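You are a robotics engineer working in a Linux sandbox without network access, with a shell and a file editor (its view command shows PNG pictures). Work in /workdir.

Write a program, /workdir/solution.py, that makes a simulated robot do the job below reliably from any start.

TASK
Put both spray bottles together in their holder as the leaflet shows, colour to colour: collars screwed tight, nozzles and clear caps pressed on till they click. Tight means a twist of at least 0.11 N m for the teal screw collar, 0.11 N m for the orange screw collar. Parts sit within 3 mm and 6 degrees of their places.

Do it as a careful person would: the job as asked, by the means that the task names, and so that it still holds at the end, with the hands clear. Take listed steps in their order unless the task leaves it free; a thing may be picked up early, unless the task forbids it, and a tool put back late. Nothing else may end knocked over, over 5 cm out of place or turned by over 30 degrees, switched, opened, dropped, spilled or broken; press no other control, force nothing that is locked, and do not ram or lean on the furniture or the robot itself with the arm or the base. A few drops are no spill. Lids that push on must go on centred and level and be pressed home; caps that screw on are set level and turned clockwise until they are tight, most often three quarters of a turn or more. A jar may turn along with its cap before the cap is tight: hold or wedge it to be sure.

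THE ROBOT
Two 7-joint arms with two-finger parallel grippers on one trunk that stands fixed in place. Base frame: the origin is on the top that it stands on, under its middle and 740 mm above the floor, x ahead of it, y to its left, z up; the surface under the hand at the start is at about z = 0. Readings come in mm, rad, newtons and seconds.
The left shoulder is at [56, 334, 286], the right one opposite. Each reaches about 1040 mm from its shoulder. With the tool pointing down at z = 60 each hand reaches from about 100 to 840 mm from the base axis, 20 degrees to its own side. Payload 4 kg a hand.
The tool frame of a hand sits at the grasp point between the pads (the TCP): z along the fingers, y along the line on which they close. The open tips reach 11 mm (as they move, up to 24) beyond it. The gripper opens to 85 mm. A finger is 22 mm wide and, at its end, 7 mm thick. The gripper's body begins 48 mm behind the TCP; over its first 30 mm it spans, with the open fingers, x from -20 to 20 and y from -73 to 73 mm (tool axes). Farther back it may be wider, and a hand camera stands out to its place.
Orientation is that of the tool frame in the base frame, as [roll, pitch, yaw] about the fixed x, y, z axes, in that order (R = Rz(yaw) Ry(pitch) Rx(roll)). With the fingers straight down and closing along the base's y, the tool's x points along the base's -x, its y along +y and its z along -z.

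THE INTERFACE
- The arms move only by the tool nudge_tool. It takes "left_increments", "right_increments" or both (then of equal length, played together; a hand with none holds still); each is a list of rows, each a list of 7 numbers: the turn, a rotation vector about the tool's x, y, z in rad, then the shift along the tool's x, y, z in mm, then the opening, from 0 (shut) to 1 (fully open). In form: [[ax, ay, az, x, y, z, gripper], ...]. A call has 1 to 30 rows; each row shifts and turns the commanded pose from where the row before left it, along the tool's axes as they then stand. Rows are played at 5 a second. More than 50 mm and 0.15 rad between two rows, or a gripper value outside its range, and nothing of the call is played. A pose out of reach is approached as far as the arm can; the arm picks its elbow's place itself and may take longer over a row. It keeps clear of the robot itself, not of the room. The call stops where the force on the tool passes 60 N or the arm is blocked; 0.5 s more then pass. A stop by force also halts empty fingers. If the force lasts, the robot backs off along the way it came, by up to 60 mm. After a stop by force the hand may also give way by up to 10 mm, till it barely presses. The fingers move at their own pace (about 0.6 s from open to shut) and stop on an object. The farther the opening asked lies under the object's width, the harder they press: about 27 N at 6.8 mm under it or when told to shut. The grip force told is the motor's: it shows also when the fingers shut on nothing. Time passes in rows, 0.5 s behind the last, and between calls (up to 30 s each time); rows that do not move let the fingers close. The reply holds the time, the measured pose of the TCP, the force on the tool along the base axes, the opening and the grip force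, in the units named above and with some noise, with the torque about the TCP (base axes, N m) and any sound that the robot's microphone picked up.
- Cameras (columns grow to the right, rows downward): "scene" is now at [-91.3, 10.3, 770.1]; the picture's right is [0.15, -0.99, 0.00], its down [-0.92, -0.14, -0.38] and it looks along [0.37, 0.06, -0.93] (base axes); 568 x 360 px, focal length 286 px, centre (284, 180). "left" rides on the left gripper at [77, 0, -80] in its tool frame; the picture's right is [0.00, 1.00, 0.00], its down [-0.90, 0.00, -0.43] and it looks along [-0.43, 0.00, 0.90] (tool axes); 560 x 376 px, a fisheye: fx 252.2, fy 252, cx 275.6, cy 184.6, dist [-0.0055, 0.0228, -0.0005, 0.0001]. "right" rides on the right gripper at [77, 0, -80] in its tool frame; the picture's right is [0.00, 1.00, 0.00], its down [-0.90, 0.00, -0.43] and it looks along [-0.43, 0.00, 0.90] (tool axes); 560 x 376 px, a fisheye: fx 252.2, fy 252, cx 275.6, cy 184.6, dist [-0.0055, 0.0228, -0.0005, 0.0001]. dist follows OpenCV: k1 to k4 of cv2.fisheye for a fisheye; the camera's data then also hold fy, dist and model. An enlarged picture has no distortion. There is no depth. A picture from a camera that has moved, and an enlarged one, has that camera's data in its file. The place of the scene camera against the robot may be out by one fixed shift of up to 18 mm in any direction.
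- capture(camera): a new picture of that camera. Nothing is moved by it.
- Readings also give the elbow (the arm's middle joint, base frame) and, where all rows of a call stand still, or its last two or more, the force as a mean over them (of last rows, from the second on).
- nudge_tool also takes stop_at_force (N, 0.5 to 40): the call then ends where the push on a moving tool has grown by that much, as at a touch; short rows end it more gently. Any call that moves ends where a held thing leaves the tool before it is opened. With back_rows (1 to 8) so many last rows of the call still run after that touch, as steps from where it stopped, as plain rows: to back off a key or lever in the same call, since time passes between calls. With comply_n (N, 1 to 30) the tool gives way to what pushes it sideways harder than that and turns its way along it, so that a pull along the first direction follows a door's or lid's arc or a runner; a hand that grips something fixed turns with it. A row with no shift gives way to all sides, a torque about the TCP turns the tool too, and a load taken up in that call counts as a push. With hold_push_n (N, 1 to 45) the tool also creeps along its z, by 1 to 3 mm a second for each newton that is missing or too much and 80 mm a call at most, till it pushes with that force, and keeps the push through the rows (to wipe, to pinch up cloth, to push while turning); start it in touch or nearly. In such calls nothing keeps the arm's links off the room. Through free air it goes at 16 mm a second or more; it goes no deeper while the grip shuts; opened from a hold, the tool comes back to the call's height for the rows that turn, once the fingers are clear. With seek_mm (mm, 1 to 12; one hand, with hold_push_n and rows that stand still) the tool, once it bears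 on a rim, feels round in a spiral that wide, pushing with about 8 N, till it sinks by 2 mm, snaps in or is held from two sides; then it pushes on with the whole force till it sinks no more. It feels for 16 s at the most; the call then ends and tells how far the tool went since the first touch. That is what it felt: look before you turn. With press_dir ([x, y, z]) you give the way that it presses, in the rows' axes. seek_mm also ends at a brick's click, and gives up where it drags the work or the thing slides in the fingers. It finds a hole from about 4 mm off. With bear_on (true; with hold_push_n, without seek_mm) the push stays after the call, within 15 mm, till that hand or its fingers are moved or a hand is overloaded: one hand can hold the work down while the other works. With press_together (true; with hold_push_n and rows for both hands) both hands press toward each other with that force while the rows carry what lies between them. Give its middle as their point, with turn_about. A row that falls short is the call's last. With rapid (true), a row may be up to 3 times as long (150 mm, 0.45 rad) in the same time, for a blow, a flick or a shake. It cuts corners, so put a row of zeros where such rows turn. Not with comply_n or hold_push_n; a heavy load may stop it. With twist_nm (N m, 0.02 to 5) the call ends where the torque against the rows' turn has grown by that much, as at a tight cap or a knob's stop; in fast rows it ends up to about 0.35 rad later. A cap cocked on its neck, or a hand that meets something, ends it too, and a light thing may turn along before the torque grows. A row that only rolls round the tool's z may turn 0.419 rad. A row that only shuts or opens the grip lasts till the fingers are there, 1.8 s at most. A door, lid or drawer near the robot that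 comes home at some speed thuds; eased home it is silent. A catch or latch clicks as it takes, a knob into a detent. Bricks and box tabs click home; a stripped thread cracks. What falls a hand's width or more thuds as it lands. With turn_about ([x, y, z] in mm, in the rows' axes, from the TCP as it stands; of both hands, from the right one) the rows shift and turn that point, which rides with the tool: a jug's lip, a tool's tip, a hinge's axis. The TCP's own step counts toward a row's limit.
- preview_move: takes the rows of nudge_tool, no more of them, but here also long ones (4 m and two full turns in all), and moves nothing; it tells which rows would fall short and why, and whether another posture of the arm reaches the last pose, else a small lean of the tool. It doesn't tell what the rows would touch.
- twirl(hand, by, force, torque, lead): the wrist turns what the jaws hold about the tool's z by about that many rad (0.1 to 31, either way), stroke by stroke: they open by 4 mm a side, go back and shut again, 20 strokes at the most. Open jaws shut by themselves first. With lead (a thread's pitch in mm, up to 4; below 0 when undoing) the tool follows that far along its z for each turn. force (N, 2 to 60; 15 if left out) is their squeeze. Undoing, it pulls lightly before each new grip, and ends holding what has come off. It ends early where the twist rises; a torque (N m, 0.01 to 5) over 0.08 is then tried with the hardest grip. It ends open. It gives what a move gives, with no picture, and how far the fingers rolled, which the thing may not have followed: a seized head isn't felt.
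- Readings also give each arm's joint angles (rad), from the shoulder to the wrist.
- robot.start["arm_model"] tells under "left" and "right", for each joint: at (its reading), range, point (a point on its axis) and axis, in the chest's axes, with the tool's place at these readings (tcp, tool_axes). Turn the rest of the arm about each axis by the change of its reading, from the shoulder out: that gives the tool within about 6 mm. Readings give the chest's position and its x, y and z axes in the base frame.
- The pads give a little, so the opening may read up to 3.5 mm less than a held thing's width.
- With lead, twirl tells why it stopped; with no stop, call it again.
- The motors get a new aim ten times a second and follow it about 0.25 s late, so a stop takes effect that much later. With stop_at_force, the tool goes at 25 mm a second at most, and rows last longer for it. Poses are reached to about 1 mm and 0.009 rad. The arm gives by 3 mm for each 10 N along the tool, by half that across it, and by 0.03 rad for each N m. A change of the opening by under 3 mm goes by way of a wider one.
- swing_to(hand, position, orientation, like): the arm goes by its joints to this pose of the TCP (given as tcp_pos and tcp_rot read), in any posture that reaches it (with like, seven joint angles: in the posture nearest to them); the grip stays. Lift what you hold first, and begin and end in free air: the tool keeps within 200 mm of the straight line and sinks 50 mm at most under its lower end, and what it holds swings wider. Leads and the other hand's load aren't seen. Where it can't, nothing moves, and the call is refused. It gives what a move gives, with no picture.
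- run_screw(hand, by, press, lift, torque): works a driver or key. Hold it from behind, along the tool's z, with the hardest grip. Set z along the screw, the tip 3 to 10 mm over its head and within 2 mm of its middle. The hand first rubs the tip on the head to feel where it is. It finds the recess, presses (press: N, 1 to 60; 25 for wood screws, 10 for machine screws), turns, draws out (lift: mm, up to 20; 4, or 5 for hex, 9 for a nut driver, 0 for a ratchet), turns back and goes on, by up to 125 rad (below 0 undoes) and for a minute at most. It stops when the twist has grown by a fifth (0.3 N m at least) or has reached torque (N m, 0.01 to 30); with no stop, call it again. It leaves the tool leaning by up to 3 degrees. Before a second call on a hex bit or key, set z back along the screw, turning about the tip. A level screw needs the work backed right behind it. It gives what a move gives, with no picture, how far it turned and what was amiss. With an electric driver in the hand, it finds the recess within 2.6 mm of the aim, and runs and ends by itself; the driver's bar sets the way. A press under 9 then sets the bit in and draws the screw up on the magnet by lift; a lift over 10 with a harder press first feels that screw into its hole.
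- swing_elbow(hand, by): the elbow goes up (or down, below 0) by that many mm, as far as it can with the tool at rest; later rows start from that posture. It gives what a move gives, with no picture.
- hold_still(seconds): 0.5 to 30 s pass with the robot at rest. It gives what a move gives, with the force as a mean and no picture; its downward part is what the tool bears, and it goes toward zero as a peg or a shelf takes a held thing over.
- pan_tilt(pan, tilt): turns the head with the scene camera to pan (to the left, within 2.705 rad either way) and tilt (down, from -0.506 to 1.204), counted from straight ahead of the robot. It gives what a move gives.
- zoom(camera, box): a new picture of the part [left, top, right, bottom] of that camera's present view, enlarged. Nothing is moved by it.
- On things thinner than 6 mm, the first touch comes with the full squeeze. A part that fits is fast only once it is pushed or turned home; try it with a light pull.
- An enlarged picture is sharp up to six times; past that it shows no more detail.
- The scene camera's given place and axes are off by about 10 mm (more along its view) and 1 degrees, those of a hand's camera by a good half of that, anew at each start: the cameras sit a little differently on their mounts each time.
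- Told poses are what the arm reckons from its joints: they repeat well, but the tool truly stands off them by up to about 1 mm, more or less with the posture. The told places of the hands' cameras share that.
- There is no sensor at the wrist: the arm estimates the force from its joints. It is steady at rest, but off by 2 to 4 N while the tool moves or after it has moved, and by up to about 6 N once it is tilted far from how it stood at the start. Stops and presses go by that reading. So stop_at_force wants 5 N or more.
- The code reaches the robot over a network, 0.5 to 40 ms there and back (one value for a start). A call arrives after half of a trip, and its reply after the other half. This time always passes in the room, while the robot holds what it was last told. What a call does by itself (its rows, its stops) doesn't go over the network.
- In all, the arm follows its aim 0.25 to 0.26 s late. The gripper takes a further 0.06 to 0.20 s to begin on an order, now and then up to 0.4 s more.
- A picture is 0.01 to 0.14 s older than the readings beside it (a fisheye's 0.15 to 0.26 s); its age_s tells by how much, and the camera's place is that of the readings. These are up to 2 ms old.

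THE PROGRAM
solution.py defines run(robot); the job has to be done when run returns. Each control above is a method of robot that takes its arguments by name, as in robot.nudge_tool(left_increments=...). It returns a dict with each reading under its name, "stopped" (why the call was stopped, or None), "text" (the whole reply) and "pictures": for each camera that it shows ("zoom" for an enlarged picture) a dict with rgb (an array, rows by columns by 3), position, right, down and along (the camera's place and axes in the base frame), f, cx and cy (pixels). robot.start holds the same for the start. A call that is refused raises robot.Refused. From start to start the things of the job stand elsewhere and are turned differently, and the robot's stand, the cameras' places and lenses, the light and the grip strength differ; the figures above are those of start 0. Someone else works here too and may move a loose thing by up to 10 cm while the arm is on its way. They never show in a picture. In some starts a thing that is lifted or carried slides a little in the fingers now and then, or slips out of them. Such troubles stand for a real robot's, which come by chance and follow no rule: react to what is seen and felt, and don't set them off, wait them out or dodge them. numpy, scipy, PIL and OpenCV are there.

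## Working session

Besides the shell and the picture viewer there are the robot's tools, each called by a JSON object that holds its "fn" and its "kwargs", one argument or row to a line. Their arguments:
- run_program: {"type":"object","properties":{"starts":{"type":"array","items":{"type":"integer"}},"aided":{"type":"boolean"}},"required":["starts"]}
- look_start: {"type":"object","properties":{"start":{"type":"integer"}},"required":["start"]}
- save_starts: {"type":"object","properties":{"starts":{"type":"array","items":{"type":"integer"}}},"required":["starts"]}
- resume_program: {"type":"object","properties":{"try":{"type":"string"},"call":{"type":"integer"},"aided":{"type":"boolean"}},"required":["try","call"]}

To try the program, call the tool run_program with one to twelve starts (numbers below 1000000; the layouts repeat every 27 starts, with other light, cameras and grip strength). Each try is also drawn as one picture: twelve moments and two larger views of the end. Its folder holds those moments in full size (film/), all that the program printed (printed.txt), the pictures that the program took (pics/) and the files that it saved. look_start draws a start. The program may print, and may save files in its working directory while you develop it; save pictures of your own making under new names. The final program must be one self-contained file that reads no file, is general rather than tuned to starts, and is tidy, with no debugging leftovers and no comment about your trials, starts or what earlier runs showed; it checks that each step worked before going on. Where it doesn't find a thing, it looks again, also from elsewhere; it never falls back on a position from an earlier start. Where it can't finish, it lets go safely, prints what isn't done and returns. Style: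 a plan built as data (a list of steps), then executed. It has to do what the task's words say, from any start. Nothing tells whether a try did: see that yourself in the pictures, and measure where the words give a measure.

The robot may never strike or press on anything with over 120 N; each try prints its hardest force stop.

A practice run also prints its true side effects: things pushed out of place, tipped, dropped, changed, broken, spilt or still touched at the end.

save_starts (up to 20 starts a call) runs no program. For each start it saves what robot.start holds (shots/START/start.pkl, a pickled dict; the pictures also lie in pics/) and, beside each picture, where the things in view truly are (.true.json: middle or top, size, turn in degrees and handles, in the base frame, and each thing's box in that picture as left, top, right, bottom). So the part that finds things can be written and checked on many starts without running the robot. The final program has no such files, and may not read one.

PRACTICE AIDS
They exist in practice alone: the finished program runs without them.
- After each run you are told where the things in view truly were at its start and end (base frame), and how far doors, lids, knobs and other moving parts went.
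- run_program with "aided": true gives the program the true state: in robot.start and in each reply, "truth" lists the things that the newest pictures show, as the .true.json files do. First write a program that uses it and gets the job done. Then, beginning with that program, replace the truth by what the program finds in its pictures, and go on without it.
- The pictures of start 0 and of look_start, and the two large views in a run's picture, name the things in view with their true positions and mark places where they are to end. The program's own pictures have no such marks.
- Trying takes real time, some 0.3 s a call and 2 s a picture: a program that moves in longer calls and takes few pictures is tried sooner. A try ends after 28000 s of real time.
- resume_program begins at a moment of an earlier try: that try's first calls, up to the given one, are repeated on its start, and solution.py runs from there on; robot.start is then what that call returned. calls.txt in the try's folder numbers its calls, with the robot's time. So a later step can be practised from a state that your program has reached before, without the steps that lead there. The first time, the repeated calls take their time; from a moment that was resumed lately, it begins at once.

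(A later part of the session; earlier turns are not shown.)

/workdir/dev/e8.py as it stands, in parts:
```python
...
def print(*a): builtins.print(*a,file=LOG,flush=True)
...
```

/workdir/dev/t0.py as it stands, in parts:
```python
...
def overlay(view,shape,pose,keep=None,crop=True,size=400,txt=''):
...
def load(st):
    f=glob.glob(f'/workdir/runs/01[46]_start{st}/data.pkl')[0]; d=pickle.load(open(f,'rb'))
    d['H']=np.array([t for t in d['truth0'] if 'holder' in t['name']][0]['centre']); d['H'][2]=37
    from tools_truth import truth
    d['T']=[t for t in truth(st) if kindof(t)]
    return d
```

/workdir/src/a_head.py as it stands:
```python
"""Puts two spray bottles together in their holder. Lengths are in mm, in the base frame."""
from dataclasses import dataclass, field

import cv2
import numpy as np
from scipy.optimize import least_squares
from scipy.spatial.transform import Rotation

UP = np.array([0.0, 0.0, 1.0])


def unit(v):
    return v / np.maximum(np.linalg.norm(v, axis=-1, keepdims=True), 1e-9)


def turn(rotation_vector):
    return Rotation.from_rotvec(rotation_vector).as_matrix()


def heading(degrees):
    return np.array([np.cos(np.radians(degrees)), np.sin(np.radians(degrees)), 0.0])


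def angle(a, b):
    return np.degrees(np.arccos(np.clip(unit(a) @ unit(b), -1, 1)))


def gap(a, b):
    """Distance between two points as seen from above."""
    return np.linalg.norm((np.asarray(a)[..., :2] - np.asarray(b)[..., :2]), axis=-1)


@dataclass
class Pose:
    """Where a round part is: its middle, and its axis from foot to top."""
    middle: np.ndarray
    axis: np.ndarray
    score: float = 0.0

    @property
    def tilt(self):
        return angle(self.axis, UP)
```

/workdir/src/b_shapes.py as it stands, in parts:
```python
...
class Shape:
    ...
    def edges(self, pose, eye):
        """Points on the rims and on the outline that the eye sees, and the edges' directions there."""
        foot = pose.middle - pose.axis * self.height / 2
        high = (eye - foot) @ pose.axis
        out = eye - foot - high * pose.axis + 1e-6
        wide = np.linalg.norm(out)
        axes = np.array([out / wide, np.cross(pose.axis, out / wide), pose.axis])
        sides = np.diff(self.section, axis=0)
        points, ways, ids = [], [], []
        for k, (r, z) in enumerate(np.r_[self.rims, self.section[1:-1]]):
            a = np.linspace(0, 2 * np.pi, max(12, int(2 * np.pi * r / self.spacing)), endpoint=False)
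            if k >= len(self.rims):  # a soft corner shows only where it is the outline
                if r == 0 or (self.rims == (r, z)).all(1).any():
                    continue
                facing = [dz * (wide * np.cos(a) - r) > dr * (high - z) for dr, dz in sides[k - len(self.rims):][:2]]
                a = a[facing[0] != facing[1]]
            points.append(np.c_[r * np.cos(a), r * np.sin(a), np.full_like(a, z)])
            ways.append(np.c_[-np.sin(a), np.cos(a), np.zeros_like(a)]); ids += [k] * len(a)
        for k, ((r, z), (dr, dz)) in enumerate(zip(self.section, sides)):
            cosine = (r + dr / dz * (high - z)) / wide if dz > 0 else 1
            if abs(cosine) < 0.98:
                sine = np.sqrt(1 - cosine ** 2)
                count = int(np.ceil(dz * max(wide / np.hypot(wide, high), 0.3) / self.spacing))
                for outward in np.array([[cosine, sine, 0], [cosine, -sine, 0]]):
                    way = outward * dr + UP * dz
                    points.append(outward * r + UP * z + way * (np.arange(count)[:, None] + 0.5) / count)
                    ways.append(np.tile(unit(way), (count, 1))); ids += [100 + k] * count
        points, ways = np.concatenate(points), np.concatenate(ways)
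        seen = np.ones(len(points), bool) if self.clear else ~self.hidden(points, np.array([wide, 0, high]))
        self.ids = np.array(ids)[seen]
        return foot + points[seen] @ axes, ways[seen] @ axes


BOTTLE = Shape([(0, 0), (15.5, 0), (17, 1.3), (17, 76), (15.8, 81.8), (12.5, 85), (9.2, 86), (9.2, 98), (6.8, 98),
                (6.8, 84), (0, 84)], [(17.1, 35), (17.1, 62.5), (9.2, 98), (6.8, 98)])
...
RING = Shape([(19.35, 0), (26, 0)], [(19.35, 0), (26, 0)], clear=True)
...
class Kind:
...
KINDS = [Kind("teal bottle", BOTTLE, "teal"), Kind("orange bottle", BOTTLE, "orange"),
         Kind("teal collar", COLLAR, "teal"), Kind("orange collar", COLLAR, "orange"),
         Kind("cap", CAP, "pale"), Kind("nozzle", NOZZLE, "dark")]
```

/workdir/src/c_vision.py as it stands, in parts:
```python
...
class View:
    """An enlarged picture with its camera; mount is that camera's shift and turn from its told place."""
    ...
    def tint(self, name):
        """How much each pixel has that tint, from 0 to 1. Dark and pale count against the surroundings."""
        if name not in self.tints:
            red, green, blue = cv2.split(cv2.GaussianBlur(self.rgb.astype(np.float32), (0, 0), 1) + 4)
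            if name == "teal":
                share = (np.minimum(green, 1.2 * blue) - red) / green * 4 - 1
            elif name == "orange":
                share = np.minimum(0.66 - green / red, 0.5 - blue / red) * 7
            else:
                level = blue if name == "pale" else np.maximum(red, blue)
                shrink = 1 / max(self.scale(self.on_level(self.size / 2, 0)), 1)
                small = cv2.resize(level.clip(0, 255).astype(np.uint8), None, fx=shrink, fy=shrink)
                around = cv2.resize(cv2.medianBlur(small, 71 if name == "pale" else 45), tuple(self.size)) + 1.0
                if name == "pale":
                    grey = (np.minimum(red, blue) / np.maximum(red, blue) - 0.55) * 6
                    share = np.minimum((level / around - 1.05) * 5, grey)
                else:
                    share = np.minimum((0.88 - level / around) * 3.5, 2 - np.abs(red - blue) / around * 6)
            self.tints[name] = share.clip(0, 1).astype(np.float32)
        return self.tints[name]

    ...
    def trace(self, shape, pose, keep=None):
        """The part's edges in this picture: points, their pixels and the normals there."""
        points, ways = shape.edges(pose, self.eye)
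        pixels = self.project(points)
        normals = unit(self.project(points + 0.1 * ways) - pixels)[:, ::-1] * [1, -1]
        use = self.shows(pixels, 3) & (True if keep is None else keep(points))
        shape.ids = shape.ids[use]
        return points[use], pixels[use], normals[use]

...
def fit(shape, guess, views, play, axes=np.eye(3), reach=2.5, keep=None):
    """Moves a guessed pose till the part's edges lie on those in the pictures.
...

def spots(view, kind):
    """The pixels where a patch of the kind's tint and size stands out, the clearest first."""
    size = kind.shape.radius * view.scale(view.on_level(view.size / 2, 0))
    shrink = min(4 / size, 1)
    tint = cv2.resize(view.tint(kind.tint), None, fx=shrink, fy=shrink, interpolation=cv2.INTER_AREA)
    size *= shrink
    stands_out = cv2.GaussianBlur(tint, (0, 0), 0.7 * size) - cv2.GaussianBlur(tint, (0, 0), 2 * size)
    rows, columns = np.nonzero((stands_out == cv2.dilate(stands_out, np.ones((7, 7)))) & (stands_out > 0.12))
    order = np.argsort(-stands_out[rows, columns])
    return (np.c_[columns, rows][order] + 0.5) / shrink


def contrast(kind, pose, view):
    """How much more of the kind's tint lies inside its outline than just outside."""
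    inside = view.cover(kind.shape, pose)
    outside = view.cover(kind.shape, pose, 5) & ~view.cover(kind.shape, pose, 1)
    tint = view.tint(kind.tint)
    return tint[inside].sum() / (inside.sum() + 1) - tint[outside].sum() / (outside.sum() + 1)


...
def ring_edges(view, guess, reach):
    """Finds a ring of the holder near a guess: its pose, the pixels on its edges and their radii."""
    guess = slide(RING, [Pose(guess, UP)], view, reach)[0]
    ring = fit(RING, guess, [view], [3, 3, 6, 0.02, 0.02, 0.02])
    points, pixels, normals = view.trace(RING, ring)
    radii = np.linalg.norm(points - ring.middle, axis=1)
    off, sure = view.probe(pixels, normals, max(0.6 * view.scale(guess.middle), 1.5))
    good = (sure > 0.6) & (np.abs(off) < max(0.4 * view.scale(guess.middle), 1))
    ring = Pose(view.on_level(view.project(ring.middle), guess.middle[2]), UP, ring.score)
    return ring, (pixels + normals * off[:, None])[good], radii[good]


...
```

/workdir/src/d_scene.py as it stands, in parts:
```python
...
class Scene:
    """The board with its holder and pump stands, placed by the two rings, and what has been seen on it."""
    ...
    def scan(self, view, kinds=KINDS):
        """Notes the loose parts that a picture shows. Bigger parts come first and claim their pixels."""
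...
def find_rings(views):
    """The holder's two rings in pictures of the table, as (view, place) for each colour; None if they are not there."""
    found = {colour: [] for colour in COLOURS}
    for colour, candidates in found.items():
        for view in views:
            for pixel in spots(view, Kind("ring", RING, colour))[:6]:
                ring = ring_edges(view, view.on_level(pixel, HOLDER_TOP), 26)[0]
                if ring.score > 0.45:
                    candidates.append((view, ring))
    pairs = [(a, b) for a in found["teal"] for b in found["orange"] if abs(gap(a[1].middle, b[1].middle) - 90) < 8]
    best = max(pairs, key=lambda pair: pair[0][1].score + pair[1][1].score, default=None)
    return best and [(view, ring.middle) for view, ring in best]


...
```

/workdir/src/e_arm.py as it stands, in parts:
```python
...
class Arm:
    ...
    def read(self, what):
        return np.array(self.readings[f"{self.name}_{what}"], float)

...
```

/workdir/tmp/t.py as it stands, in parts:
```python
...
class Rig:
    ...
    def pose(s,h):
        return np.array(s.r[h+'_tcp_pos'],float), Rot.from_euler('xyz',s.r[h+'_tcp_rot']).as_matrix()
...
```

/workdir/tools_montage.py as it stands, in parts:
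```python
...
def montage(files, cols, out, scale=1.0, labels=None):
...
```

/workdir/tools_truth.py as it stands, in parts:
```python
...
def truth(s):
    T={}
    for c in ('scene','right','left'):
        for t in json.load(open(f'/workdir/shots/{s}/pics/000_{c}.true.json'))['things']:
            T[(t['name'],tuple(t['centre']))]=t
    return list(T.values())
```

```bash
cd /workdir; cat tools_truth.py last.sh tools_montage.py; cat dev/e5.py | head -120; python3 - <<'E'
from tools_truth import truth
import numpy as np
for st in range(27):
    T=truth(st)
    H=[t for t in T if 'holder' in t['name']][0]['centre']
    print(st,'H',np.round(H[:2]).astype(int),' | '.join('%s %d,%d%s'%(t['name'].split()[0][0]+t['name'].split()[-1][:3],t['centre'][0],t['centre'][1],'' if abs(t['size'][2]-{'bottle':98,'collar':22,'nozzle':13,'cap':30}[t['name'].split()[-1]])<0.6 else '*h%.0f'%t['size'][2]) for t in T if t['name'].split()[-1] in('bottle','collar','nozzle','cap') ))
E
```

```text
import json,glob
def truth(s):
    T={}
    for c in ('scene','right','left'):
        for t in json.load(open(f'/workdir/shots/{s}/pics/000_{c}.true.json'))['things']:
            T[(t['name'],tuple(t['centre']))]=t
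    return list(T.values())
#!/bin/bash
d=$(ls -d /workdir/runs/* | tail -1); echo $d; cut -c1-${1:-400} $d/printed.txt
import sys, cv2, numpy as np
def montage(files, cols, out, scale=1.0, labels=None):
    ims=[cv2.imread(f) if isinstance(f,str) else f for f in files]
    h=max(i.shape[0] for i in ims); w=max(i.shape[1] for i in ims)
    rows=(len(ims)+cols-1)//cols
    M=np.zeros((rows*h,cols*w,3),np.uint8)
    for k,i in enumerate(ims):
        i=i.copy()
        if labels: cv2.putText(i,str(labels[k]),(4,16),0,0.55,(0,255,255),1,cv2.LINE_AA)
        M[(k//cols)*h:(k//cols)*h+i.shape[0],(k%cols)*w:(k%cols)*w+i.shape[1]]=i
    if scale!=1: M=cv2.resize(M,None,fx=scale,fy=scale,interpolation=cv2.INTER_CUBIC if scale>1 else cv2.INTER_AREA)
    cv2.imwrite(out,M)
if __name__=='__main__':
    out=sys.argv[1]; cols=int(sys.argv[2]); sc=float(sys.argv[3]); f=sys.argv[4:]
    montage(f,cols,out,sc,[x.split('/')[-1][:-4] for x in f])
def run(robot):
    g=Rig(robot); h='right'; g.grip[h]=0.22; g.grip['left']=0.3
    H=np.array([290,-100.])
    g.setgrip(h,0.43); g.move(h,[*H,200]); g.setgrip('left',0.65)
    p,R=g.cmd['left']; g.move('left',p-R[:,2]*90)
    g.move('left',[400,-20,170],down(45,-64.5))
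    def side(z,half=35,*n): 
        r=g.zoom_at('left',[*H,z],half); show(r,*n)
    side(125,25,'orange s','pump')
    g.move(h,[301,-227,200],down(90),g=0.36); g.move(h,[301,-227,35.5]); g.setgrip(h,0.05)
    g.move(h,[301,-227,175]); g.move(h,[*H,175],down(-45),still=1); side(140,25,'nozzle'); g.zoom_at(h,[*H,142],25)
    g.verbose=True
    g.move(h,[*H,163],step=10)
    for z in (161,160,159,158,157,156,155,154,153,152,151,150,149,148):
        r=g.move(h,[*H,z]); show(r,'nozzle')
        if r['right_wrist_force'][2]>17: break
    side(135,20,'nozzle')
    g.setgrip(h,0.3); g.move(h,[*H,200],still=1); side(135,20,'nozzle')
    pickle.dump(g.log,open('log.pkl','wb'))
0 H [290  95] tbot 151,-36 | obot 347,405 | tcol 376,-13 | bnoz 282,-327 | ccap 276,-195 | ocol 463,-16 | bnoz 418,129 | ccap 211,96
1 H [290 -55] tbot 449,-336 | obot 335,-184 | tcol 403,4 | bnoz 301,-227 | ccap 227,-56 | ocol 397,-80 | bnoz 226,253 | ccap 380,291
2 H [290  95] tbot 419,-86 | obot 420,426 | tcol 160,330 | bnoz 425,-138 | ccap 444,-186 | ocol 270,-116 | bnoz 134,241 | ccap 224,122
3 H [240  95] tbot 409,70 | obot 393,166 | tcol 185,347 | bnoz 364,-85 | ccap 218,-310 | ocol 255,-100 | bnoz 359,314 | ccap 241,322
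4 H [240 -55] tbot 393,-150 | obot 354,55 | tcol 295,115 | bnoz 183,-198 | ccap 296,-456 | ocol 379,-11 | bnoz 375,126 | ccap 325,-9
5 H [290 -55] tbot 218,-145 | obot 368,-137 | tcol 217,177 | bnoz 264,-349 | ccap 437,-129 | ocol 372,-8 | bnoz 127,95 | ccap 344,259
6 H [240  45] tbot 342,-270 | obot 383,350 | tcol 413,-63 | bnoz 336,44 | ccap 188,-284 | ocol 368,-124 | bnoz 413,223 | ccap 190,200
7 H [290  -5] tbot 447,-10 | obot 408,71 | tcol 444,-119 | bnoz 286,-376 | ccap 316,-132 | ocol 424,-446 | bnoz 415,273 | ccap 400,339
8 H [290  -5] tbot 234,-233 | obot 220,352 | tcol 394,-60 | bnoz 198,24 | ccap 195,-56 | ocol 393,-169 | bnoz 440,107 | ccap 415,-11
9 H [290  45] tbot 337,-140 | obot 273,-81 | tcol 442,76 | bnoz 229,-309 | ccap 408,-71 | ocol 357,-303 | bnoz 259,184 | ccap 423,194
10 H [240  95] tbot 349,-7 | obot 302,399 | tcol 126,-19 | bnoz 337,172 | ccap 379,-109 | ocol 406,34 | bnoz 268,478 | ccap 133,281
11 H [290 145] tbot 252,-282 | obot 423,341 | tcol 428,179 | bnoz 462,87 | ccap 306,-131 | ocol 441,-28 | bnoz 188,299 | ccap 197,384
12 H [290  -5] tbot 218,-212 | obot 421,-30 | tcol 407,198 | bnoz 427,65 | ccap 371,-173 | ocol 459,-177 | bnoz 225,150 | ccap 222,14
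13 H [290 -55] tbot 161,-321 | obot 460,123 | tcol 221,99 | bnoz 311,-398 | ccap 350,-372 | ocol 360,-144 | bnoz 428,-81 | ccap 366,235
14 H [240  95] tbot 356,-206 | obot 207,276 | tcol 147,66 | bnoz 358,-164 | ccap 333,6 | ocol 249,-255 | bnoz 175,207 | ccap 360,444
15 H [240  -5] tbot 175,-11 | obot 349,170 | tcol 307,-69 | bnoz 276,-337 | ccap 206,-360 | ocol 311,-197 | bnoz 130,-48 | ccap 346,317
16 H [290 145] tbot 228,-31 | obot 436,427 | tcol 330,502 | bnoz 408,125 | ccap 446,23 | ocol 421,-35 | bnoz 181,182 | ccap 370,231
17 H [290 145] tbot 285,13 | obot 183,207 | tcol 308,268 | bnoz 197,-53 | ccap 329,-240 | ocol 427,47 | bnoz 378,248 | ccap 260,483
18 H [290  45] tbot 263,-170 | obot 364,386 | tcol 443,16 | bnoz 159,98 | ccap 342,-127 | ocol 442,115 | bnoz 425,247 | ccap 239,387
19 H [290  -5] tbot 453,66 | obot 451,202 | tcol 451,-116 | bnoz 409,48 | ccap 248,-281 | ocol 451,-66 | bnoz 213,-7 | ccap 404,314
20 H [290 -55] tbot 212,8 | obot 414,158 | tcol 412,19 | bnoz 412,-443 | ccap 277,-234 | ocol 198,-209 | bnoz 365,29 | ccap 219,200
21 H [240  95] tbot 371,-6 | obot 342,206 | tcol 381,275 | bnoz 219,-109 | ccap 209,-243 | ocol 166,7 | bnoz 297,289 | ccap 381,137
22 H [290  -5] tbot 379,-340 | obot 237,332 | tcol 242,145 | bnoz 227,-364 | ccap 375,-48 | ocol 311,-133 | bnoz 445,280 | ccap 338,337
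23 H [290  45] tbot 438,-75 | obot 396,255 | tcol 201,141 | bnoz 347,-19 | ccap 382,-246 | ocol 195,59 | bnoz 257,300 | ccap 306,252
24 H [240  -5] tbot 400,150 | obot 370,-132 | tcol 311,73 | bnoz 231,-340 | ccap 363,-270 | ocol 300,-168 | bnoz 145,112 | ccap 355,273
25 H [240  45] tbot 283,-164 | obot 162,198 | tcol 341,-87 | bnoz 282,-330 | ccap 360,-279 | ocol 183,-264 | bnoz 270,186 | ccap 83,213
26 H [290  45] tbot 175,-360 | obot 361,348 | tcol 414,-33 | bnoz 220,-196 | ccap 297,-79 | ocol 362,99 | bnoz 321,400 | ccap 446,271
```

View /workdir/start0/pics/000_scene.png

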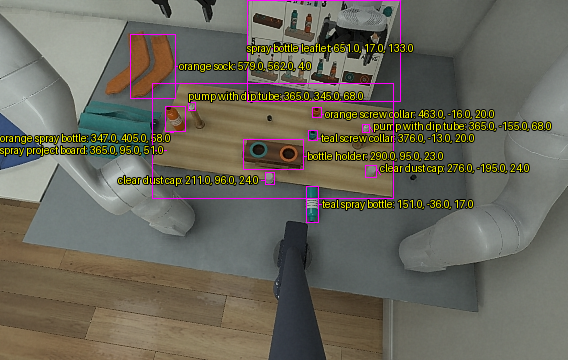

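```bash
cd /workdir; python3 - <<'E'
from tools_truth import truth
for t in truth(13): print(t)
E
cat dev/lib0.py | head -70; cat dev/e3.py dev/e4.py
```

```text
{'name': 'teal spray bottle', 'centre': [161.0, -321.0, 17.0], 'size': [34.0, 34.0, 98.0], 'yaw': -90.0, 'tilt': 90, 'foot_top_z': [-6.0, 40.0], 'box': [40, -71, 87, -28]}
{'name': 'pump with dip tube', 'centre': [365.0, -305.0, 68.0], 'size': [18.0, 18.0, 110.0], 'yaw': -90.0, 'tilt': 0, 'foot_top_z': [13.0, 123.0], 'box': [14, 22, 38, 48]}
{'name': 'orange spray bottle', 'centre': [460.0, 123.0, 58.0], 'size': [34.0, 34.0, 98.0], 'yaw': 2.0, 'tilt': 0, 'foot_top_z': [9.0, 107.0], 'box': [316, 53, 358, 86]}
{'name': 'pump with dip tube', 'centre': [365.0, 195.0, 68.0], 'size': [18.0, 18.0, 110.0], 'yaw': -90.0, 'tilt': 0, 'foot_top_z': [13.0, 123.0], 'box': [398, -13, 424, 10]}
{'name': 'teal screw collar', 'centre': [221.0, 99.0, 20.0], 'size': [28.0, 28.0, 22.0], 'yaw': -71.0, 'tilt': 0, 'foot_top_z': [9.0, 31.0], 'box': [302, -94, 328, -71]}
{'name': 'black spray nozzle', 'centre': [311.0, -398.0, 16.0], 'size': [15.0, 15.0, 13.0], 'yaw': -11.0, 'tilt': 0, 'foot_top_z': [9.0, 22.0], 'box': [27, 11, 44, 30]}
{'name': 'clear dust cap', 'centre': [350.0, -372.0, 24.0], 'size': [25.0, 25.0, 30.0], 'yaw': 99.0, 'tilt': 0, 'foot_top_z': [9.0, 39.0], 'box': [29, 32, 53, 51]}
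{'name': 'orange screw collar', 'centre': [360.0, -144.0, 20.0], 'size': [28.0, 28.0, 22.0], 'yaw': 125.0, 'tilt': 0, 'foot_top_z': [9.0, 31.0], 'box': [132, -2, 160, 24]}
{'name': 'black spray nozzle', 'centre': [428.0, -81.0, 16.0], 'size': [15.0, 15.0, 13.0], 'yaw': -67.0, 'tilt': 0, 'foot_top_z': [9.0, 22.0], 'box': [180, 43, 193, 55]}
{'name': 'clear dust cap', 'centre': [366.0, 235.0, 24.0], 'size': [25.0, 25.0, 30.0], 'yaw': -19.0, 'tilt': 0, 'foot_top_z': [9.0, 39.0], 'box': [392, 3, 423, 30]}
{'name': 'spray bottle leaflet', 'centre': [653.0, -34.0, 133.0], 'size': [420.0, 193.0, 265.0], 'yaw': -94.0, 'tilt': 0, 'foot_top_z': [0.0, 265.0], 'box': [25, 126, 400, 355]}
{'name': 'spray project board', 'centre': [365.0, -55.0, 51.0], 'size': [720.0, 310.0, 101.0], 'yaw': -90.0, 'tilt': 0, 'foot_top_z': [0.0, 101.0], 'box': [-13, -62, 493, 142]}
{'name': 'bottle holder', 'centre': [290.0, -55.0, 23.0], 'size': [170.0, 64.0, 28.0], 'yaw': -90.0, 'tilt': 0, 'foot_top_z': [9.0, 37.0], 'box': [126, -72, 267, -4]}
import numpy as np, cv2, time, pickle
from scipy.spatial.transform import Rotation as Rot
np.set_printoptions(precision=2, suppress=True, linewidth=160)
def down(yaw, pitch=0.0):
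    """yaw (deg): direction of tool x (camera side); pitch: turn about tool y"""
    return (Rot.from_euler('z',yaw,degrees=True)*Rot.from_euler('x',180,degrees=True)*Rot.from_euler('y',pitch,degrees=True)).as_matrix()
class Rig:
    def __init__(s, robot):
        s.robot=robot; s.r=robot.start if 'left_tcp_pos' in robot.start else robot.hold_still(seconds=0.5); s.grip={h:min(1,s.r[h+'_width']/85) for h in('left','right')}; s.log=[]; s.verbose=False; s.n=0; s.cmd={h:s.pose(h) for h in('left','right')}
    def pose(s,h):
        return np.array(s.r[h+'_tcp_pos'],float), Rot.from_euler('xyz',s.r[h+'_tcp_rot']).as_matrix()
    def call(s,name,**k):
        s.n+=1; t=time.time(); r=getattr(s.robot,name)(**k)
        if 'left_tcp_pos' in r: s.r=r
        s.dt=time.time()-t
        return r
    def rows(s,p0,R0,p1,R1,g,step=40,turn=0.14):
        w=Rot.from_matrix(R0.T@R1).as_rotvec()
        n=max(1,int(np.ceil(max(np.linalg.norm(p1-p0)/step,np.linalg.norm(w)/turn))))
        out=[];R=R0
        for i in range(n):
            out.append([*(w/n),*(R.T@(p1-p0)/n),g]); R=R@Rot.from_rotvec(w/n).as_matrix()
        return [[float(x) for x in r] for r in out]
    def move(s,h,p=None,R=None,g=None,step=40,turn=0.14,still=0,**k):
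        p0,R0=s.cmd[h]
        p=p0 if p is None else np.array(p,float); R=R0 if R is None else R
        if g is not None: s.grip[h]=g
        rows=s.rows(p0,R0,p,R,s.grip[h],step,turn)+[[0,0,0,0,0,0,s.grip[h]]]*still
        for i in range(0,len(rows),30):
            r=s.call('nudge_tool',**{h+'_increments':rows[i:i+30]},**k)
            if r['stopped']: break
        p1,R1=s.pose(h)
        s.cmd[h]=(p1,R1) if r['stopped'] or 'out of reach' in r['text'] or 'hold_push_n' in k else (p,R)
        if k or s.extra(r) or s.verbose: print(f"#{s.n} t{r['time_s']} {h} at {p1} err {p1-p} F {r[h+'_wrist_force']} Tz {r[h+'_wrist_torque'][2]} w {r[h+'_width']}", s.extra(r))
        return r
    def swing(s,h,p,R,like=None):
        k={} if like is None else {'like':like}
        try: r=s.call('swing_to',hand=h,position=[float(x) for x in p],orientation=[float(x) for x in Rot.from_matrix(R).as_euler('xyz')],**k)
        except s.robot.Refused as e: print('REFUSED',e); return None
        s.cmd[h]=(np.array(p,float),R); print(f"t{r['time_s']} swing {h} err {s.pose(h)[0]-p} q {np.array(r[h+'_joint angles'])} elbow {r[h+'_elbow']} real {s.dt:.1f}",s.extra(r)); return r
    def extra(s,r):
        return [l[:260] for l in r['text'].split('\n') if not l.startswith(('time_s','left_','right_','chest','head pan','left joints','right joints'))]
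    def setgrip(s,h,g):
        s.grip[h]=g
        r=s.call('nudge_tool',**{h+'_increments':[[0,0,0,0,0,0,g]]})
        print(f"t{r['time_s']} {h} grip {g:.3f} w {r[h+'_width']} gf {r[h+'_grip_force']} F {r[h+'_wrist_force']} pos {r[h+'_tcp_pos']}", s.extra(r))
        return r
    def cam(s,h):
        p,R=s.pose(h)
        A=np.array([[0,1,0],[-0.9024,0,-0.4309],[-0.4309,0,0.9024]]).T
        return p+R@np.array([77,0,-80.]), R@A
    def zoom_at(s,h,P,half):
        c,C=s.cam(h); d=C.T@(np.array(P,float)-c)
        th=np.arctan2(np.hypot(d[0],d[1]),d[2]); k=252*th*(1-0.0055*th**2+0.0228*th**4)/max(np.hypot(d[0],d[1]),1e-9)
        u,v=275.6+k*d[0],184.6+k*d[1]; a=252*half/np.linalg.norm(d)
        r=s.call('zoom',camera=h,box=[float(x) for x in (max(0,u-a),max(0,v-a),min(560,u+a),min(376,v+a))])
        z=r['pictures']['zoom']
        s.log.append((h,s.pose(h),z)); return r
    def shot(s,h):
        r=s.call('capture',camera=h); s.log.append((h,s.pose(h) if h!='scene' else None,r['pictures'][h])); return r
def show(r,*names):
    for t in r.get('truth',[]):
        if any(n in t['name'] for n in names): print('   TRUTH',*[v for k,v in t.items() if k not in('size','box')])
def run(robot):
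    g=Rig(robot); h='right'
    g.swing('left',[380,280,300],down(-30),[0.1,0.3,0,1.6,0,1.2,0])
    g.swing('right',[380,-280,300],down(30),[0.1,0.3,0,1.6,0,1.2,0])
    g.verbose=True
    g.move('left',[290,100,200],down(-90,45))
    g.move('left',[290,60,75],down(-90,88))
    print(g.r['left_joint angles'],g.r['left_elbow'])
    g.verbose=False
    H=np.array([290,-100.])
    def side(z,half=35,*n): 
        r=g.zoom_at('left',[*H,z],half); show(r,*n)
    R=down(0)
    g.move(h,[335,-184,200],R,g=0.6); g.move(h,[335,-184,90]); g.setgrip(h,0.3)
    g.move(h,[335,-184,140]); g.move(h,[*H,140],still=1); g.zoom_at(h,[*H,100],50)
    g.move(h,[*H,122]); g.move(h,[*H,85],step=4,stop_at_force=8); g.setgrip(h,0.55); g.move(h,[*H,230]); side(100,30,'orange spray')
    R=down(90)
    g.move(h,[365,-305,200],R,g=0.4); g.move(h,[365,-305,129]); g.setgrip(h,0.03); g.zoom_at(h,[365,-305,110],30)
    g.move(h,[365,-305,245]); g.move(h,[*H,245],down(0),still=1); side(175,65,'pump'); g.zoom_at(h,[*H,150],60)
    g.move(h,[*H,165],step=10,stop_at_force=8); side(130,40)
    g.move(h,[*H,125],step=4,stop_at_force=8); g.setgrip(h,0.3); g.move(h,[*H,200],still=1); side(120,25,'pump'); g.zoom_at(h,[*H,120],20)
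    g.move(h,[397,-80,200],g=0.55); g.move(h,[397,-80,35.5]); g.setgrip(h,0.22)
    g.move(h,[397,-80,175]); g.move(h,[*H,175],still=1); side(135,35,'orange screw'); g.zoom_at(h,[*H,140],35)
    g.move(h,[*H,120],step=3,stop_at_force=6); side(120,25,'orange screw')
    pickle.dump(g.log,open('log.pkl','wb'))
def run(robot):
    g=Rig(robot); h='right'; g.grip[h]=0.22
    H=np.array([290,-100.])
    def tr(r):
        t=[t for t in r['truth'] if 'orange s' in t['name'] and 'sock' not in t['name']]
        return [t[0]['centre'][2],t[1]['centre'][2],t[0]['yaw'],t[1]['yaw'],'rel',(t[0]['yaw']-t[1]['yaw'])%360] if len(t)==2 else t
    def turn(a,n,**k):
        r=g.call('nudge_tool',right_increments=[[0,0,a,0,0,a*0.4,0.22]]*n+[[0,0,0,0,0,0,0.22]]*k.pop('still',0),**k)
        print(g.n,r['time_s'],r['right_tcp_pos'][2],r['right_tcp_rot'][2],'T',r['right_wrist_torque'][2],r['left_wrist_torque'][2],'F',r['right_wrist_force'][2],tr(r),g.extra(r),round(g.dt,1))
        p,R=g.cmd[h]; g.cmd[h]=(p-[0,0,a*0.4*n],R@Rot.from_rotvec([0,0,a*n]).as_matrix())
        return r
    R=down(45,-60); P=np.r_[H,66]-R[:,2]*12
    g.setgrip(h,0.43); g.cmd[h]=(g.pose(h)[0]-[0,0,2.7],g.pose(h)[1]); g.move(h,[*H,129],down(170),turn=0.4); g.setgrip(h,0.22)
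    g.move('left',P,R,g=0.65); g.setgrip('left',0.3); g.call('capture',camera='scene')
    turn(0.4,11)
    g.setgrip(h,0.43)
    for y in (20,120): g.move(h,None,down(y),turn=0.41)
    g.setgrip(h,0.22)
    for i in range(20):
        r=turn(0.1,2)
        if 'crack' in r['text']: print(r['text']); turn(0.1,2); break
```

```bash
cd /workdir; cat dev/e6.py dev/e7.py; cut -c1-220 runs/013_start1/printed.txt | tail -40; ls runs/013_start1
```

```text
def run(robot):
    g=Rig(robot); h='right'; g.grip[h]=0.05; g.grip['left']=0.65
    H=np.array([290,-100.]); g.cmd[h]=(np.r_[H,163],down(-45))
    def side(z,half=35,*n): 
        r=g.zoom_at('left',[*H,z],half); show(r,*n)
    g.verbose=True
    ex=down(-45)[:2,0]
    for off in (3,2.2,1.5,1,0):
        g.move(h,[*(H+ex*off),164]); 
        if off==3: side(135,20)
        r=g.move(h,[*(H+ex*off),150.5],step=2.5); show(r,'nozzle','orange spray')
        if 'snap' in r['text']: break
        g.move(h,[*(H+ex*off),165])
    g.setgrip(h,0.3); g.move(h,[*H,200]); 
    g.move(h,[227,-56,200],down(0),g=0.5); g.move(h,[227,-56,45]); g.setgrip(h,0.15)
    g.move(h,[227,-56,190]); g.move(h,[*H,190],down(-45),still=1); side(150,35,'cap'); g.zoom_at(h,[*H,160],35)
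    for off in (4,3,2,1,0):
        g.move(h,[*(H+ex*off),165]); 
        r=g.move(h,[*(H+ex*off),148],step=2.5); show(r,'cap','orange spray')
        if 'snap' in r['text']: break
        g.move(h,[*(H+ex*off),165])
    g.setgrip(h,0.45); g.move(h,[*H,200],still=1); side(130,25,'cap'); g.zoom_at(h,[*H,135],25)
    pickle.dump(g.log,open('log.pkl','wb'))
def run(robot):
    g=Rig(robot); T={}
    def note(r):
        for t in r.get('truth',[]): T[(t['name'],tuple(t['centre']))]=t
    note(robot.start)
    base={'left':np.array([60,330.]),'right':np.array([60,-330.])}
    home={'left':([380,300,320],-10),'right':([380,-300,320],10)}
    for h in base: g.swing(h,home[h][0],down(home[h][1]),[0,0.1,0,1.8,0,1.2,0])
    g.call('pan_tilt',pan=0,tilt=1.13); r=g.shot('scene'); note(r); p=r['pictures']['scene']
    def px(P):
        d=np.array(P)-p['position']; return p['cx']+p['f']*d@p['right']/(d@p['along']), p['cy']+p['f']*d@p['down']/(d@p['along'])
    data={'survey':[],'rings':[],'parts':[],'scene':p}
    for x0,x1 in ((50,310),(290,550)):
        for y0,y1 in ((-560,-150),(-170,240),(220,630)):
            uv=np.array([px([x,y,10]) for x in (x0,x1) for y in (y0,y1)])
            r=g.call('zoom',camera='scene',box=[float(v) for v in (*np.maximum(uv.min(0),0),*np.minimum(uv.max(0),[568,360]))]); note(r); data['survey'].append(r['pictures']['zoom'])
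    data['truth0']=list(T.values())
    H=np.array([t for t in T.values() if 'holder' in t['name']][0]['centre'])
    yawnow={h:home[h][1] for h in base}
    def go(h,P,rel,pitch=0):
        az=np.degrees(np.arctan2(*(np.array(P[:2])-base[h])[::-1])); y=az+rel
        if abs(y-yawnow[h])>150: g.move(h,(g.cmd[h][0]+P)/2,down((y+yawnow[h])/2))
        g.move(h,P,down(y,pitch),still=1,step=48); yawnow[h]=y
    for h in base:
        for rel,z,pitch in ((-110,165,0),(-35,165,0),(35,165,0),(110,165,0),(60,300,0),(-60,300,0),(0,190,20),(0,190,-20)):
            az=np.degrees(np.arctan2(*(H[:2]-base[h])[::-1])); R=down(az+rel,pitch)
            go(h,np.r_[H[:2],37]-R[:,2]*(z-37),rel,pitch); g.zoom_at(h,[*H[:2],37],85); data['rings'].append(g.log[-1])
        g.setgrip(h,0.3); g.move(h,None,None,still=2); g.zoom_at(h,g.pose(h)[0]+g.pose(h)[1][:,2]*12,30); data['rings'].append(g.log[-1]+(g.r[h+'_width'],)); g.grip[h]=1
        for t in sorted(data['truth0'],key=lambda t:t['centre'][1]):
            if not any(k in t['name'] for k in ('spray bottle','collar','nozzle','cap','pump')) or 'leaflet' in t['name']: continue
            c=np.array(t['centre']); own='left' if c[1]>H[1] else 'right'
            if np.linalg.norm(c[:2]-base[own])<260: own='left' if own=='right' else 'right'
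            if own!=h: continue
            tall=t['size'][2]>90; top=c+[0,0,35 if tall and not t['tilt'] else 0]
            go(h,np.r_[c[:2],220],-35); g.zoom_at(h,c,120); a=g.log[-1]; r=g.zoom_at(h,c,65 if tall else 35); b=g.log[-1]
            go(h,np.r_[c[:2],175 if tall else 140],35); r=g.zoom_at(h,top,60 if tall and t['tilt'] else 30)
            data['parts'].append((t,a,b,g.log[-1],r['truth']))
            g.move(h,np.r_[c[:2],200])
        g.move(h,(g.cmd[h][0]+home[h][0])/2+[30,0,0],down((yawnow[h]+home[h][1])/2)); g.move(h,home[h][0],down(home[h][1]))
    pickle.dump(data,open('data.pkl','wb'))
#20 t177.9 right at [228.3 -56.5  45.5] err [ 1.3 -0.5  0.5] F [-0.5, -0.6, 2.1] Tz -0.21 w 42.5 []
t179.1 right grip 0.150 w 25.0 gf 31.1 F [-0.7, -0.9, 2.6] pos [228.1, -56.6, 45.6] []
#22 t180.4 right at [227.  -56.1 190. ] err [ 0.  -0.1  0. ] F [-0.5, -0.4, 0.5] Tz -0.09 w 25.0 []
#23 t182.3 right at [ 289.6 -100.5  190.6] err [-0.4 -0.5  0.6] F [0.3, -0.3, 1.0] Tz -0.13 w 25.0 []
   TRUTH clear dust cap [289.0, -100.0, 170.0] -69.0 1 [155.0, 185.0]
   TRUTH clear dust cap [380.0, 291.0, 24.0] -134.0 0 [9.0, 39.0]
#26 t183.2 right at [ 292.6 -102.6  166.4] err [-0.23  0.23  1.4 ] F [-0.8, -0.5, 0.8] Tz -0.04 w 25.0 []
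#27 t185.1 right at [ 293.8 -102.3  153.7] err [0.97 0.53 5.7 ] F [-0.1, -1.1, 12.0] Tz -0.13 w 24.6 []
   TRUTH orange spray bottle [291.0, -100.0, 64.0] 69.0 0 [15.0, 113.0]
   TRUTH clear dust cap [293.0, -101.0, 134.0] -63.0 10 [117.0, 152.0]
   TRUTH clear dust cap [380.0, 291.0, 24.0] -134.0 0 [9.0, 39.0]
#28 t185.8 right at [ 292.2 -102.8  166.6] err [-0.63  0.03  1.6 ] F [1.0, -0.5, -0.7] Tz -0.12 w 24.6 []
#29 t186.6 right at [ 292.6 -101.8  166.4] err [0.48 0.32 1.4 ] F [0.8, -1.1, -1.3] Tz -0.16 w 24.6 []
#30 t188.5 right at [ 292.6 -101.7  153.9] err [0.48 0.42 5.9 ] F [-1.4, -3.4, 10.0] Tz -0.03 w 24.6 []
   TRUTH orange spray bottle [290.0, -100.0, 64.0] 69.0 0 [15.0, 113.0]
   TRUTH clear dust cap [291.0, -101.0, 134.0] -63.0 10 [117.0, 152.0]
   TRUTH clear dust cap [380.0, 291.0, 24.0] -134.0 0 [9.0, 39.0]
#31 t189.2 right at [ 292.3 -102.4  166.3] err [ 0.18 -0.28  1.3 ] F [-0.4, -1.2, -1.3] Tz -0.07 w 24.6 []
#32 t189.9 right at [ 291.2 -101.2  166.1] err [-0.21  0.21  1.1 ] F [0.3, -1.0, -0.8] Tz -0.21 w 24.6 []
#33 t191.9 right at [ 293.  -100.3  158.3] err [ 1.59  1.11 10.3 ] F [-1.1, -2.0, 20.0] Tz -0.08 w 24.6 []
   TRUTH orange spray bottle [292.0, -100.0, 64.0] 69.0 1 [14.0, 113.0]
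   TRUTH clear dust cap [292.0, -99.0, 139.0] -62.0 6 [122.0, 156.0]
   TRUTH clear dust cap [380.0, 291.0, 24.0] -134.0 0 [9.0, 39.0]
#34 t192.6 right at [ 291.5 -101.7  167.2] err [ 0.09 -0.29  2.2 ] F [-0.2, -0.1, -0.5] Tz -0.23 w 24.6 []
#35 t193.4 right at [ 290.8 -100.8  167.1] err [ 0.09 -0.09  2.1 ] F [0.1, -1.5, -0.5] Tz -0.19 w 24.6 []
#36 t195.3 right at [292.6 -99.2 157.9] err [1.89 1.51 9.9 ] F [0.0, -2.1, 19.7] Tz -0.09 w 24.6 []
   TRUTH orange spray bottle [291.0, -99.0, 64.0] 70.0 1 [14.0, 113.0]
   TRUTH clear dust cap [292.0, -98.0, 139.0] -62.0 4 [123.0, 155.0]
   TRUTH clear dust cap [380.0, 291.0, 24.0] -134.0 0 [9.0, 39.0]
#37 t196.0 right at [ 291.  -100.5  166.9] err [0.29 0.21 1.9 ] F [-0.1, -1.6, -0.1] Tz -0.14 w 24.6 []
#38 t196.8 right at [ 289.9 -100.7  167. ] err [-0.1 -0.7  2. ] F [0.3, -1.1, 0.7] Tz -0.2 w 24.6 []
#39 t198.7 right at [291.4 -98.7 157.3] err [1.4 1.3 9.3] F [-0.8, -1.3, 18.4] Tz -0.13 w 24.6 []
   TRUTH orange spray bottle [291.0, -99.0, 64.0] 70.0 1 [14.0, 113.0]
   TRUTH clear dust cap [290.0, -98.0, 138.0] -62.0 4 [122.0, 154.0]
   TRUTH clear dust cap [380.0, 291.0, 24.0] -134.0 0 [9.0, 39.0]
#40 t199.4 right at [ 290.  -100.   167.4] err [0.  0.  2.4] F [-1.9, -0.6, 0.3] Tz -0.09 w 24.6 []
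t200.4 right grip 0.450 w 38.2 gf 0.1 F [-1.9, -0.3, 0.5] pos [290.0, -100.1, 167.2] []
#42 t201.3 right at [289.7 -99.9 201.5] err [-0.3  0.1  1.5] F [0.5, 0.1, 1.0] Tz -0.11 w 38.2 []
   TRUTH clear dust cap [291.0, -100.0, 134.0] -59.0 0 [119.0, 149.0]
   TRUTH clear dust cap [380.0, 291.0, 24.0] -134.0 0 [9.0, 39.0]
calls.txt
film
film.png
log.pkl
pics
printed.txt
solution.py
```

```bash
cd /workdir; python3 - <<'E'
import re
s=open('src/c_vision.py').read()
s=s.replace("""    ring = fit(RING, guess, [view], [3, 3, 6, 0.02, 0.02, 0.02])
""","""    ring = fit(RING, guess, [view], [3, 3, 25, 0.02, 0.02, 0.02], upright(unit(view.eye - guess.middle)))
""")
s=s.replace("np.minimum(0.66 - green / red, 0.5 - blue / red) * 7","np.minimum(0.68 - green / red, 0.52 - blue / red) * 7")
s=s.replace("(stands_out > 0.12))","(stands_out > least))").replace("def spots(view, kind):","def spots(view, kind, least=0.12):")
s=s.replace("        shape.ids = shape.ids[use]\n","")
open('src/c_vision.py','w').write(s)
s=open('src/b_shapes.py').read()
s=s.replace("points, ways, ids = [], [], []","points, ways = [], []").replace("; ids += [k] * len(a)","").replace("; ids += [100 + k] * count","").replace("        self.ids = np.array(ids)[seen]\n","")
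open('src/b_shapes.py','w').write(s)
s=open('src/a_head.py').read()
s=s.replace('''def heading(degrees):''','''def upright(axis):
    """The shortest turn that takes the vertical to that axis."""
    return Rotation.align_vectors([axis], [UP])[0].as_matrix()


def heading(degrees):''')
open('src/a_head.py','w').write(s)
s=open('src/d_scene.py').read()
s=s.replace('''spots(view, Kind("ring", RING, colour))[:6]''','''spots(view, Kind("ring", RING, colour), 0.05)[:8]''')
open('src/d_scene.py','w').write(s)
E
export OMP_NUM_THREADS=1; timeout 550 python3 dev/t6.py 13 0 10 23 7 17 25 15
```

```text
13 left 10 [-0.2   2.11  3.79  0.07  0.04 -0.64] [-0.71 -0.59 -0.94 -0.5 ] miss 0.20
13 right 10 [ 4.14 -3.16  0.9  -0.01 -0.03 -0.68] [-0.73  0.02 -0.63  0.09] miss 0.08
  err/merit 2/0.39 1/0.43 1/0.50 0/0.68 1/0.47 1/0.63 1/0.70 2/0.31 false [('nozzle', [36.0, -427.0], 0.33), ('cap', [58.0, 619.0], 0.38), ('nozzle', [315.0, 729.0], 0.32), ('nozzle', [352.0, 335.0], 0.28), ('nozzle', [625.0, 442.0], 0.33)] t 0.3 0.4 13.8
0 left 12 [ 0.25  4.15  5.98  0.43 -0.06 -0.05] [0.72 0.89 0.75 0.88] miss 0.21
0 right 12 [ 2.26 -0.1   0.84  0.55  0.03 -0.01] [0.15 0.31 0.63 0.39] miss 0.16
  err/merit 1/0.40 2/0.43 2/0.59 4/0.66 2/0.42 2/0.60 2/0.65 0/0.54 false [('orange bottle', [378.0, 413.0], 0.33), ('nozzle', [353.0, 491.0], 0.23), ('nozzle', [588.0, 743.0], 0.33)] t 0.2 0.4 13.1
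10 left 12 [0.19 3.22 6.74 0.28 0.47 0.43] [-0.12  0.87 -0.85  0.93] miss 0.20
10 right 12 [-5.47  2.89 12.18 -0.56 -0.07 -0.17] [-0.16 -0.75  0.09 -0.8 ] miss 0.22
  err/merit 1/0.48 1/0.46 1/0.59 1/0.67 1/0.51 1/0.63 1/0.45 0/0.56 false [('nozzle', [61.0, -488.0], 0.23), ('nozzle', [304.0, 487.0], 0.31), ('nozzle', [601.0, 605.0], 0.25), ('nozzle', [582.0, 593.0], 0.22), ('nozzle', [541.0, 739.0], 0.4)] t 0.2 0.4 12.2
23 left 12 [-6.31 -0.12  2.32 -0.03 -0.22 -0.46] [-1.36  0.48 -0.3   0.46] miss 0.14
23 right 11 [  1.75   1.39 -11.94   0.29  -0.14   0.01] [ 0.11  0.61 -0.55  0.61] miss 0.17
  err/merit 1/0.46 2/0.46 2/0.62 1/0.60 2/0.51 1/0.43 2/0.66 1/0.38 false [('nozzle', [354.0, 439.0], 0.27), ('nozzle', [405.0, 692.0], 0.33)] t 0.2 0.4 12.1
7 left 10 [-1.66  0.48 -0.93 -0.02  0.03  0.62] [ 0.36 -1.26  0.41 -1.19] miss 0.06
7 right 10 [-6.32  1.17  3.96 -0.35  0.5  -0.2 ] [-0.36  0.32  0.14 -0.12] miss 0.30
  MISSED black spray nozzle [415.0, 273.0, 16.0]
  err/merit 1/0.45 1/0.45 1/0.60 4/0.53 1/0.43 6/0.62 3/0.38 false [('nozzle', [37.0, -448.0], 0.26), ('nozzle', [622.0, 489.0], 0.23), ('nozzle', [359.0, 632.0], 0.24)] t 0.2 0.4 12.3
17 left 8 [ -2.52  -2.94 -10.86  -0.52  -0.18   0.27] [ 1.35  0.01  1.52 -0.  ] miss 0.07
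17 right 10 [-0.45 -4.43  1.04 -0.27 -0.42  0.17] [ 0.26 -0.39  0.34 -0.42] miss 0.08
  err/merit 1/0.47 1/0.53 1/0.53 2/0.34 0/0.52 2/0.67 2/0.69 1/0.29 false [('nozzle', [347.0, -224.0], 0.2), ('teal bottle', [311.0, 266.0], 0.28), ('nozzle', [205.0, 193.0], 0.24), ('nozzle', [332.0, 541.0], 0.21), ('nozzle', [306.0, 255.0], 0.42), ('nozzle', [356.0, 539.0], 0.25)] t 0.2 0.4 13.2
25 left 10 [-2.42  0.65  2.27 -0.89 -0.03  0.08] [-0.91 -0.31 -1.3  -0.22] miss 0.10
25 right 10 [  1.12   5.   -10.49  -0.23  -0.31   0.46] [0.25 0.75 0.27 0.64] miss 0.06
  err/merit 1/0.41 0/0.53 1/0.55 1/0.50 1/0.44 1/0.63 0/0.59 1/0.46 false [('nozzle', [32.0, -413.0], 0.24), ('nozzle', [302.0, 732.0], 0.24), ('nozzle', [306.0, 438.0], 0.26), ('nozzle', [590.0, 549.0], 0.28)] t 0.3 0.4 13.1
15 left 10 [-9.17  2.91  0.3  -0.25  0.26 -0.46] [-0.44  1.87 -0.38  1.83] miss 0.18
15 right 10 [-3.33 -6.41  4.86  0.07  0.15 -0.05] [-0.1   0.87  0.22  0.84] miss 0.12
  err/merit 1/0.53 1/0.36 2/0.51 4/0.62 4/0.50 2/0.59 0/0.58 3/0.40 false [('orange bottle', [305.0, -193.0], 0.27), ('teal bottle', [299.0, -67.0], 0.27), ('orange bottle', [346.0, -200.0], 0.44), ('nozzle', [65.0, 645.0], 0.34), ('nozzle', [299.0, 723.0], 0.29), ('nozzle', [301.0, 388.0], 0.3), ('nozzle', [589.0, 507.0], 0.25)] t 0.3 0.4 15.1
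```

```bash
cd /workdir; cat > dev/t7.py <<'E'
exec(open('dev/t0.py').read())
cal=pickle.load(open('tmp/cal.pkl','rb')); ims=[]
for st in (15,17,0,13):
    d=load(st); sc=Scene(cal[st,'rings'])
    for p in d['survey']:
        v=View(p,cal[st,'scene'])
        for x in sc.scan(v,KINDS[:2]):
            ims.append(overlay(v,BOTTLE,x.pose,size=240,txt='%d %s %.2f %.2f'%(st,x.kind.name[:1],x.pose.score,contrast(x.kind,x.pose,v))))
montage(ims,6,'tmp/m.png')
E
OMP_NUM_THREADS=1 python3 dev/t7.py
```

```text
(no output)
```

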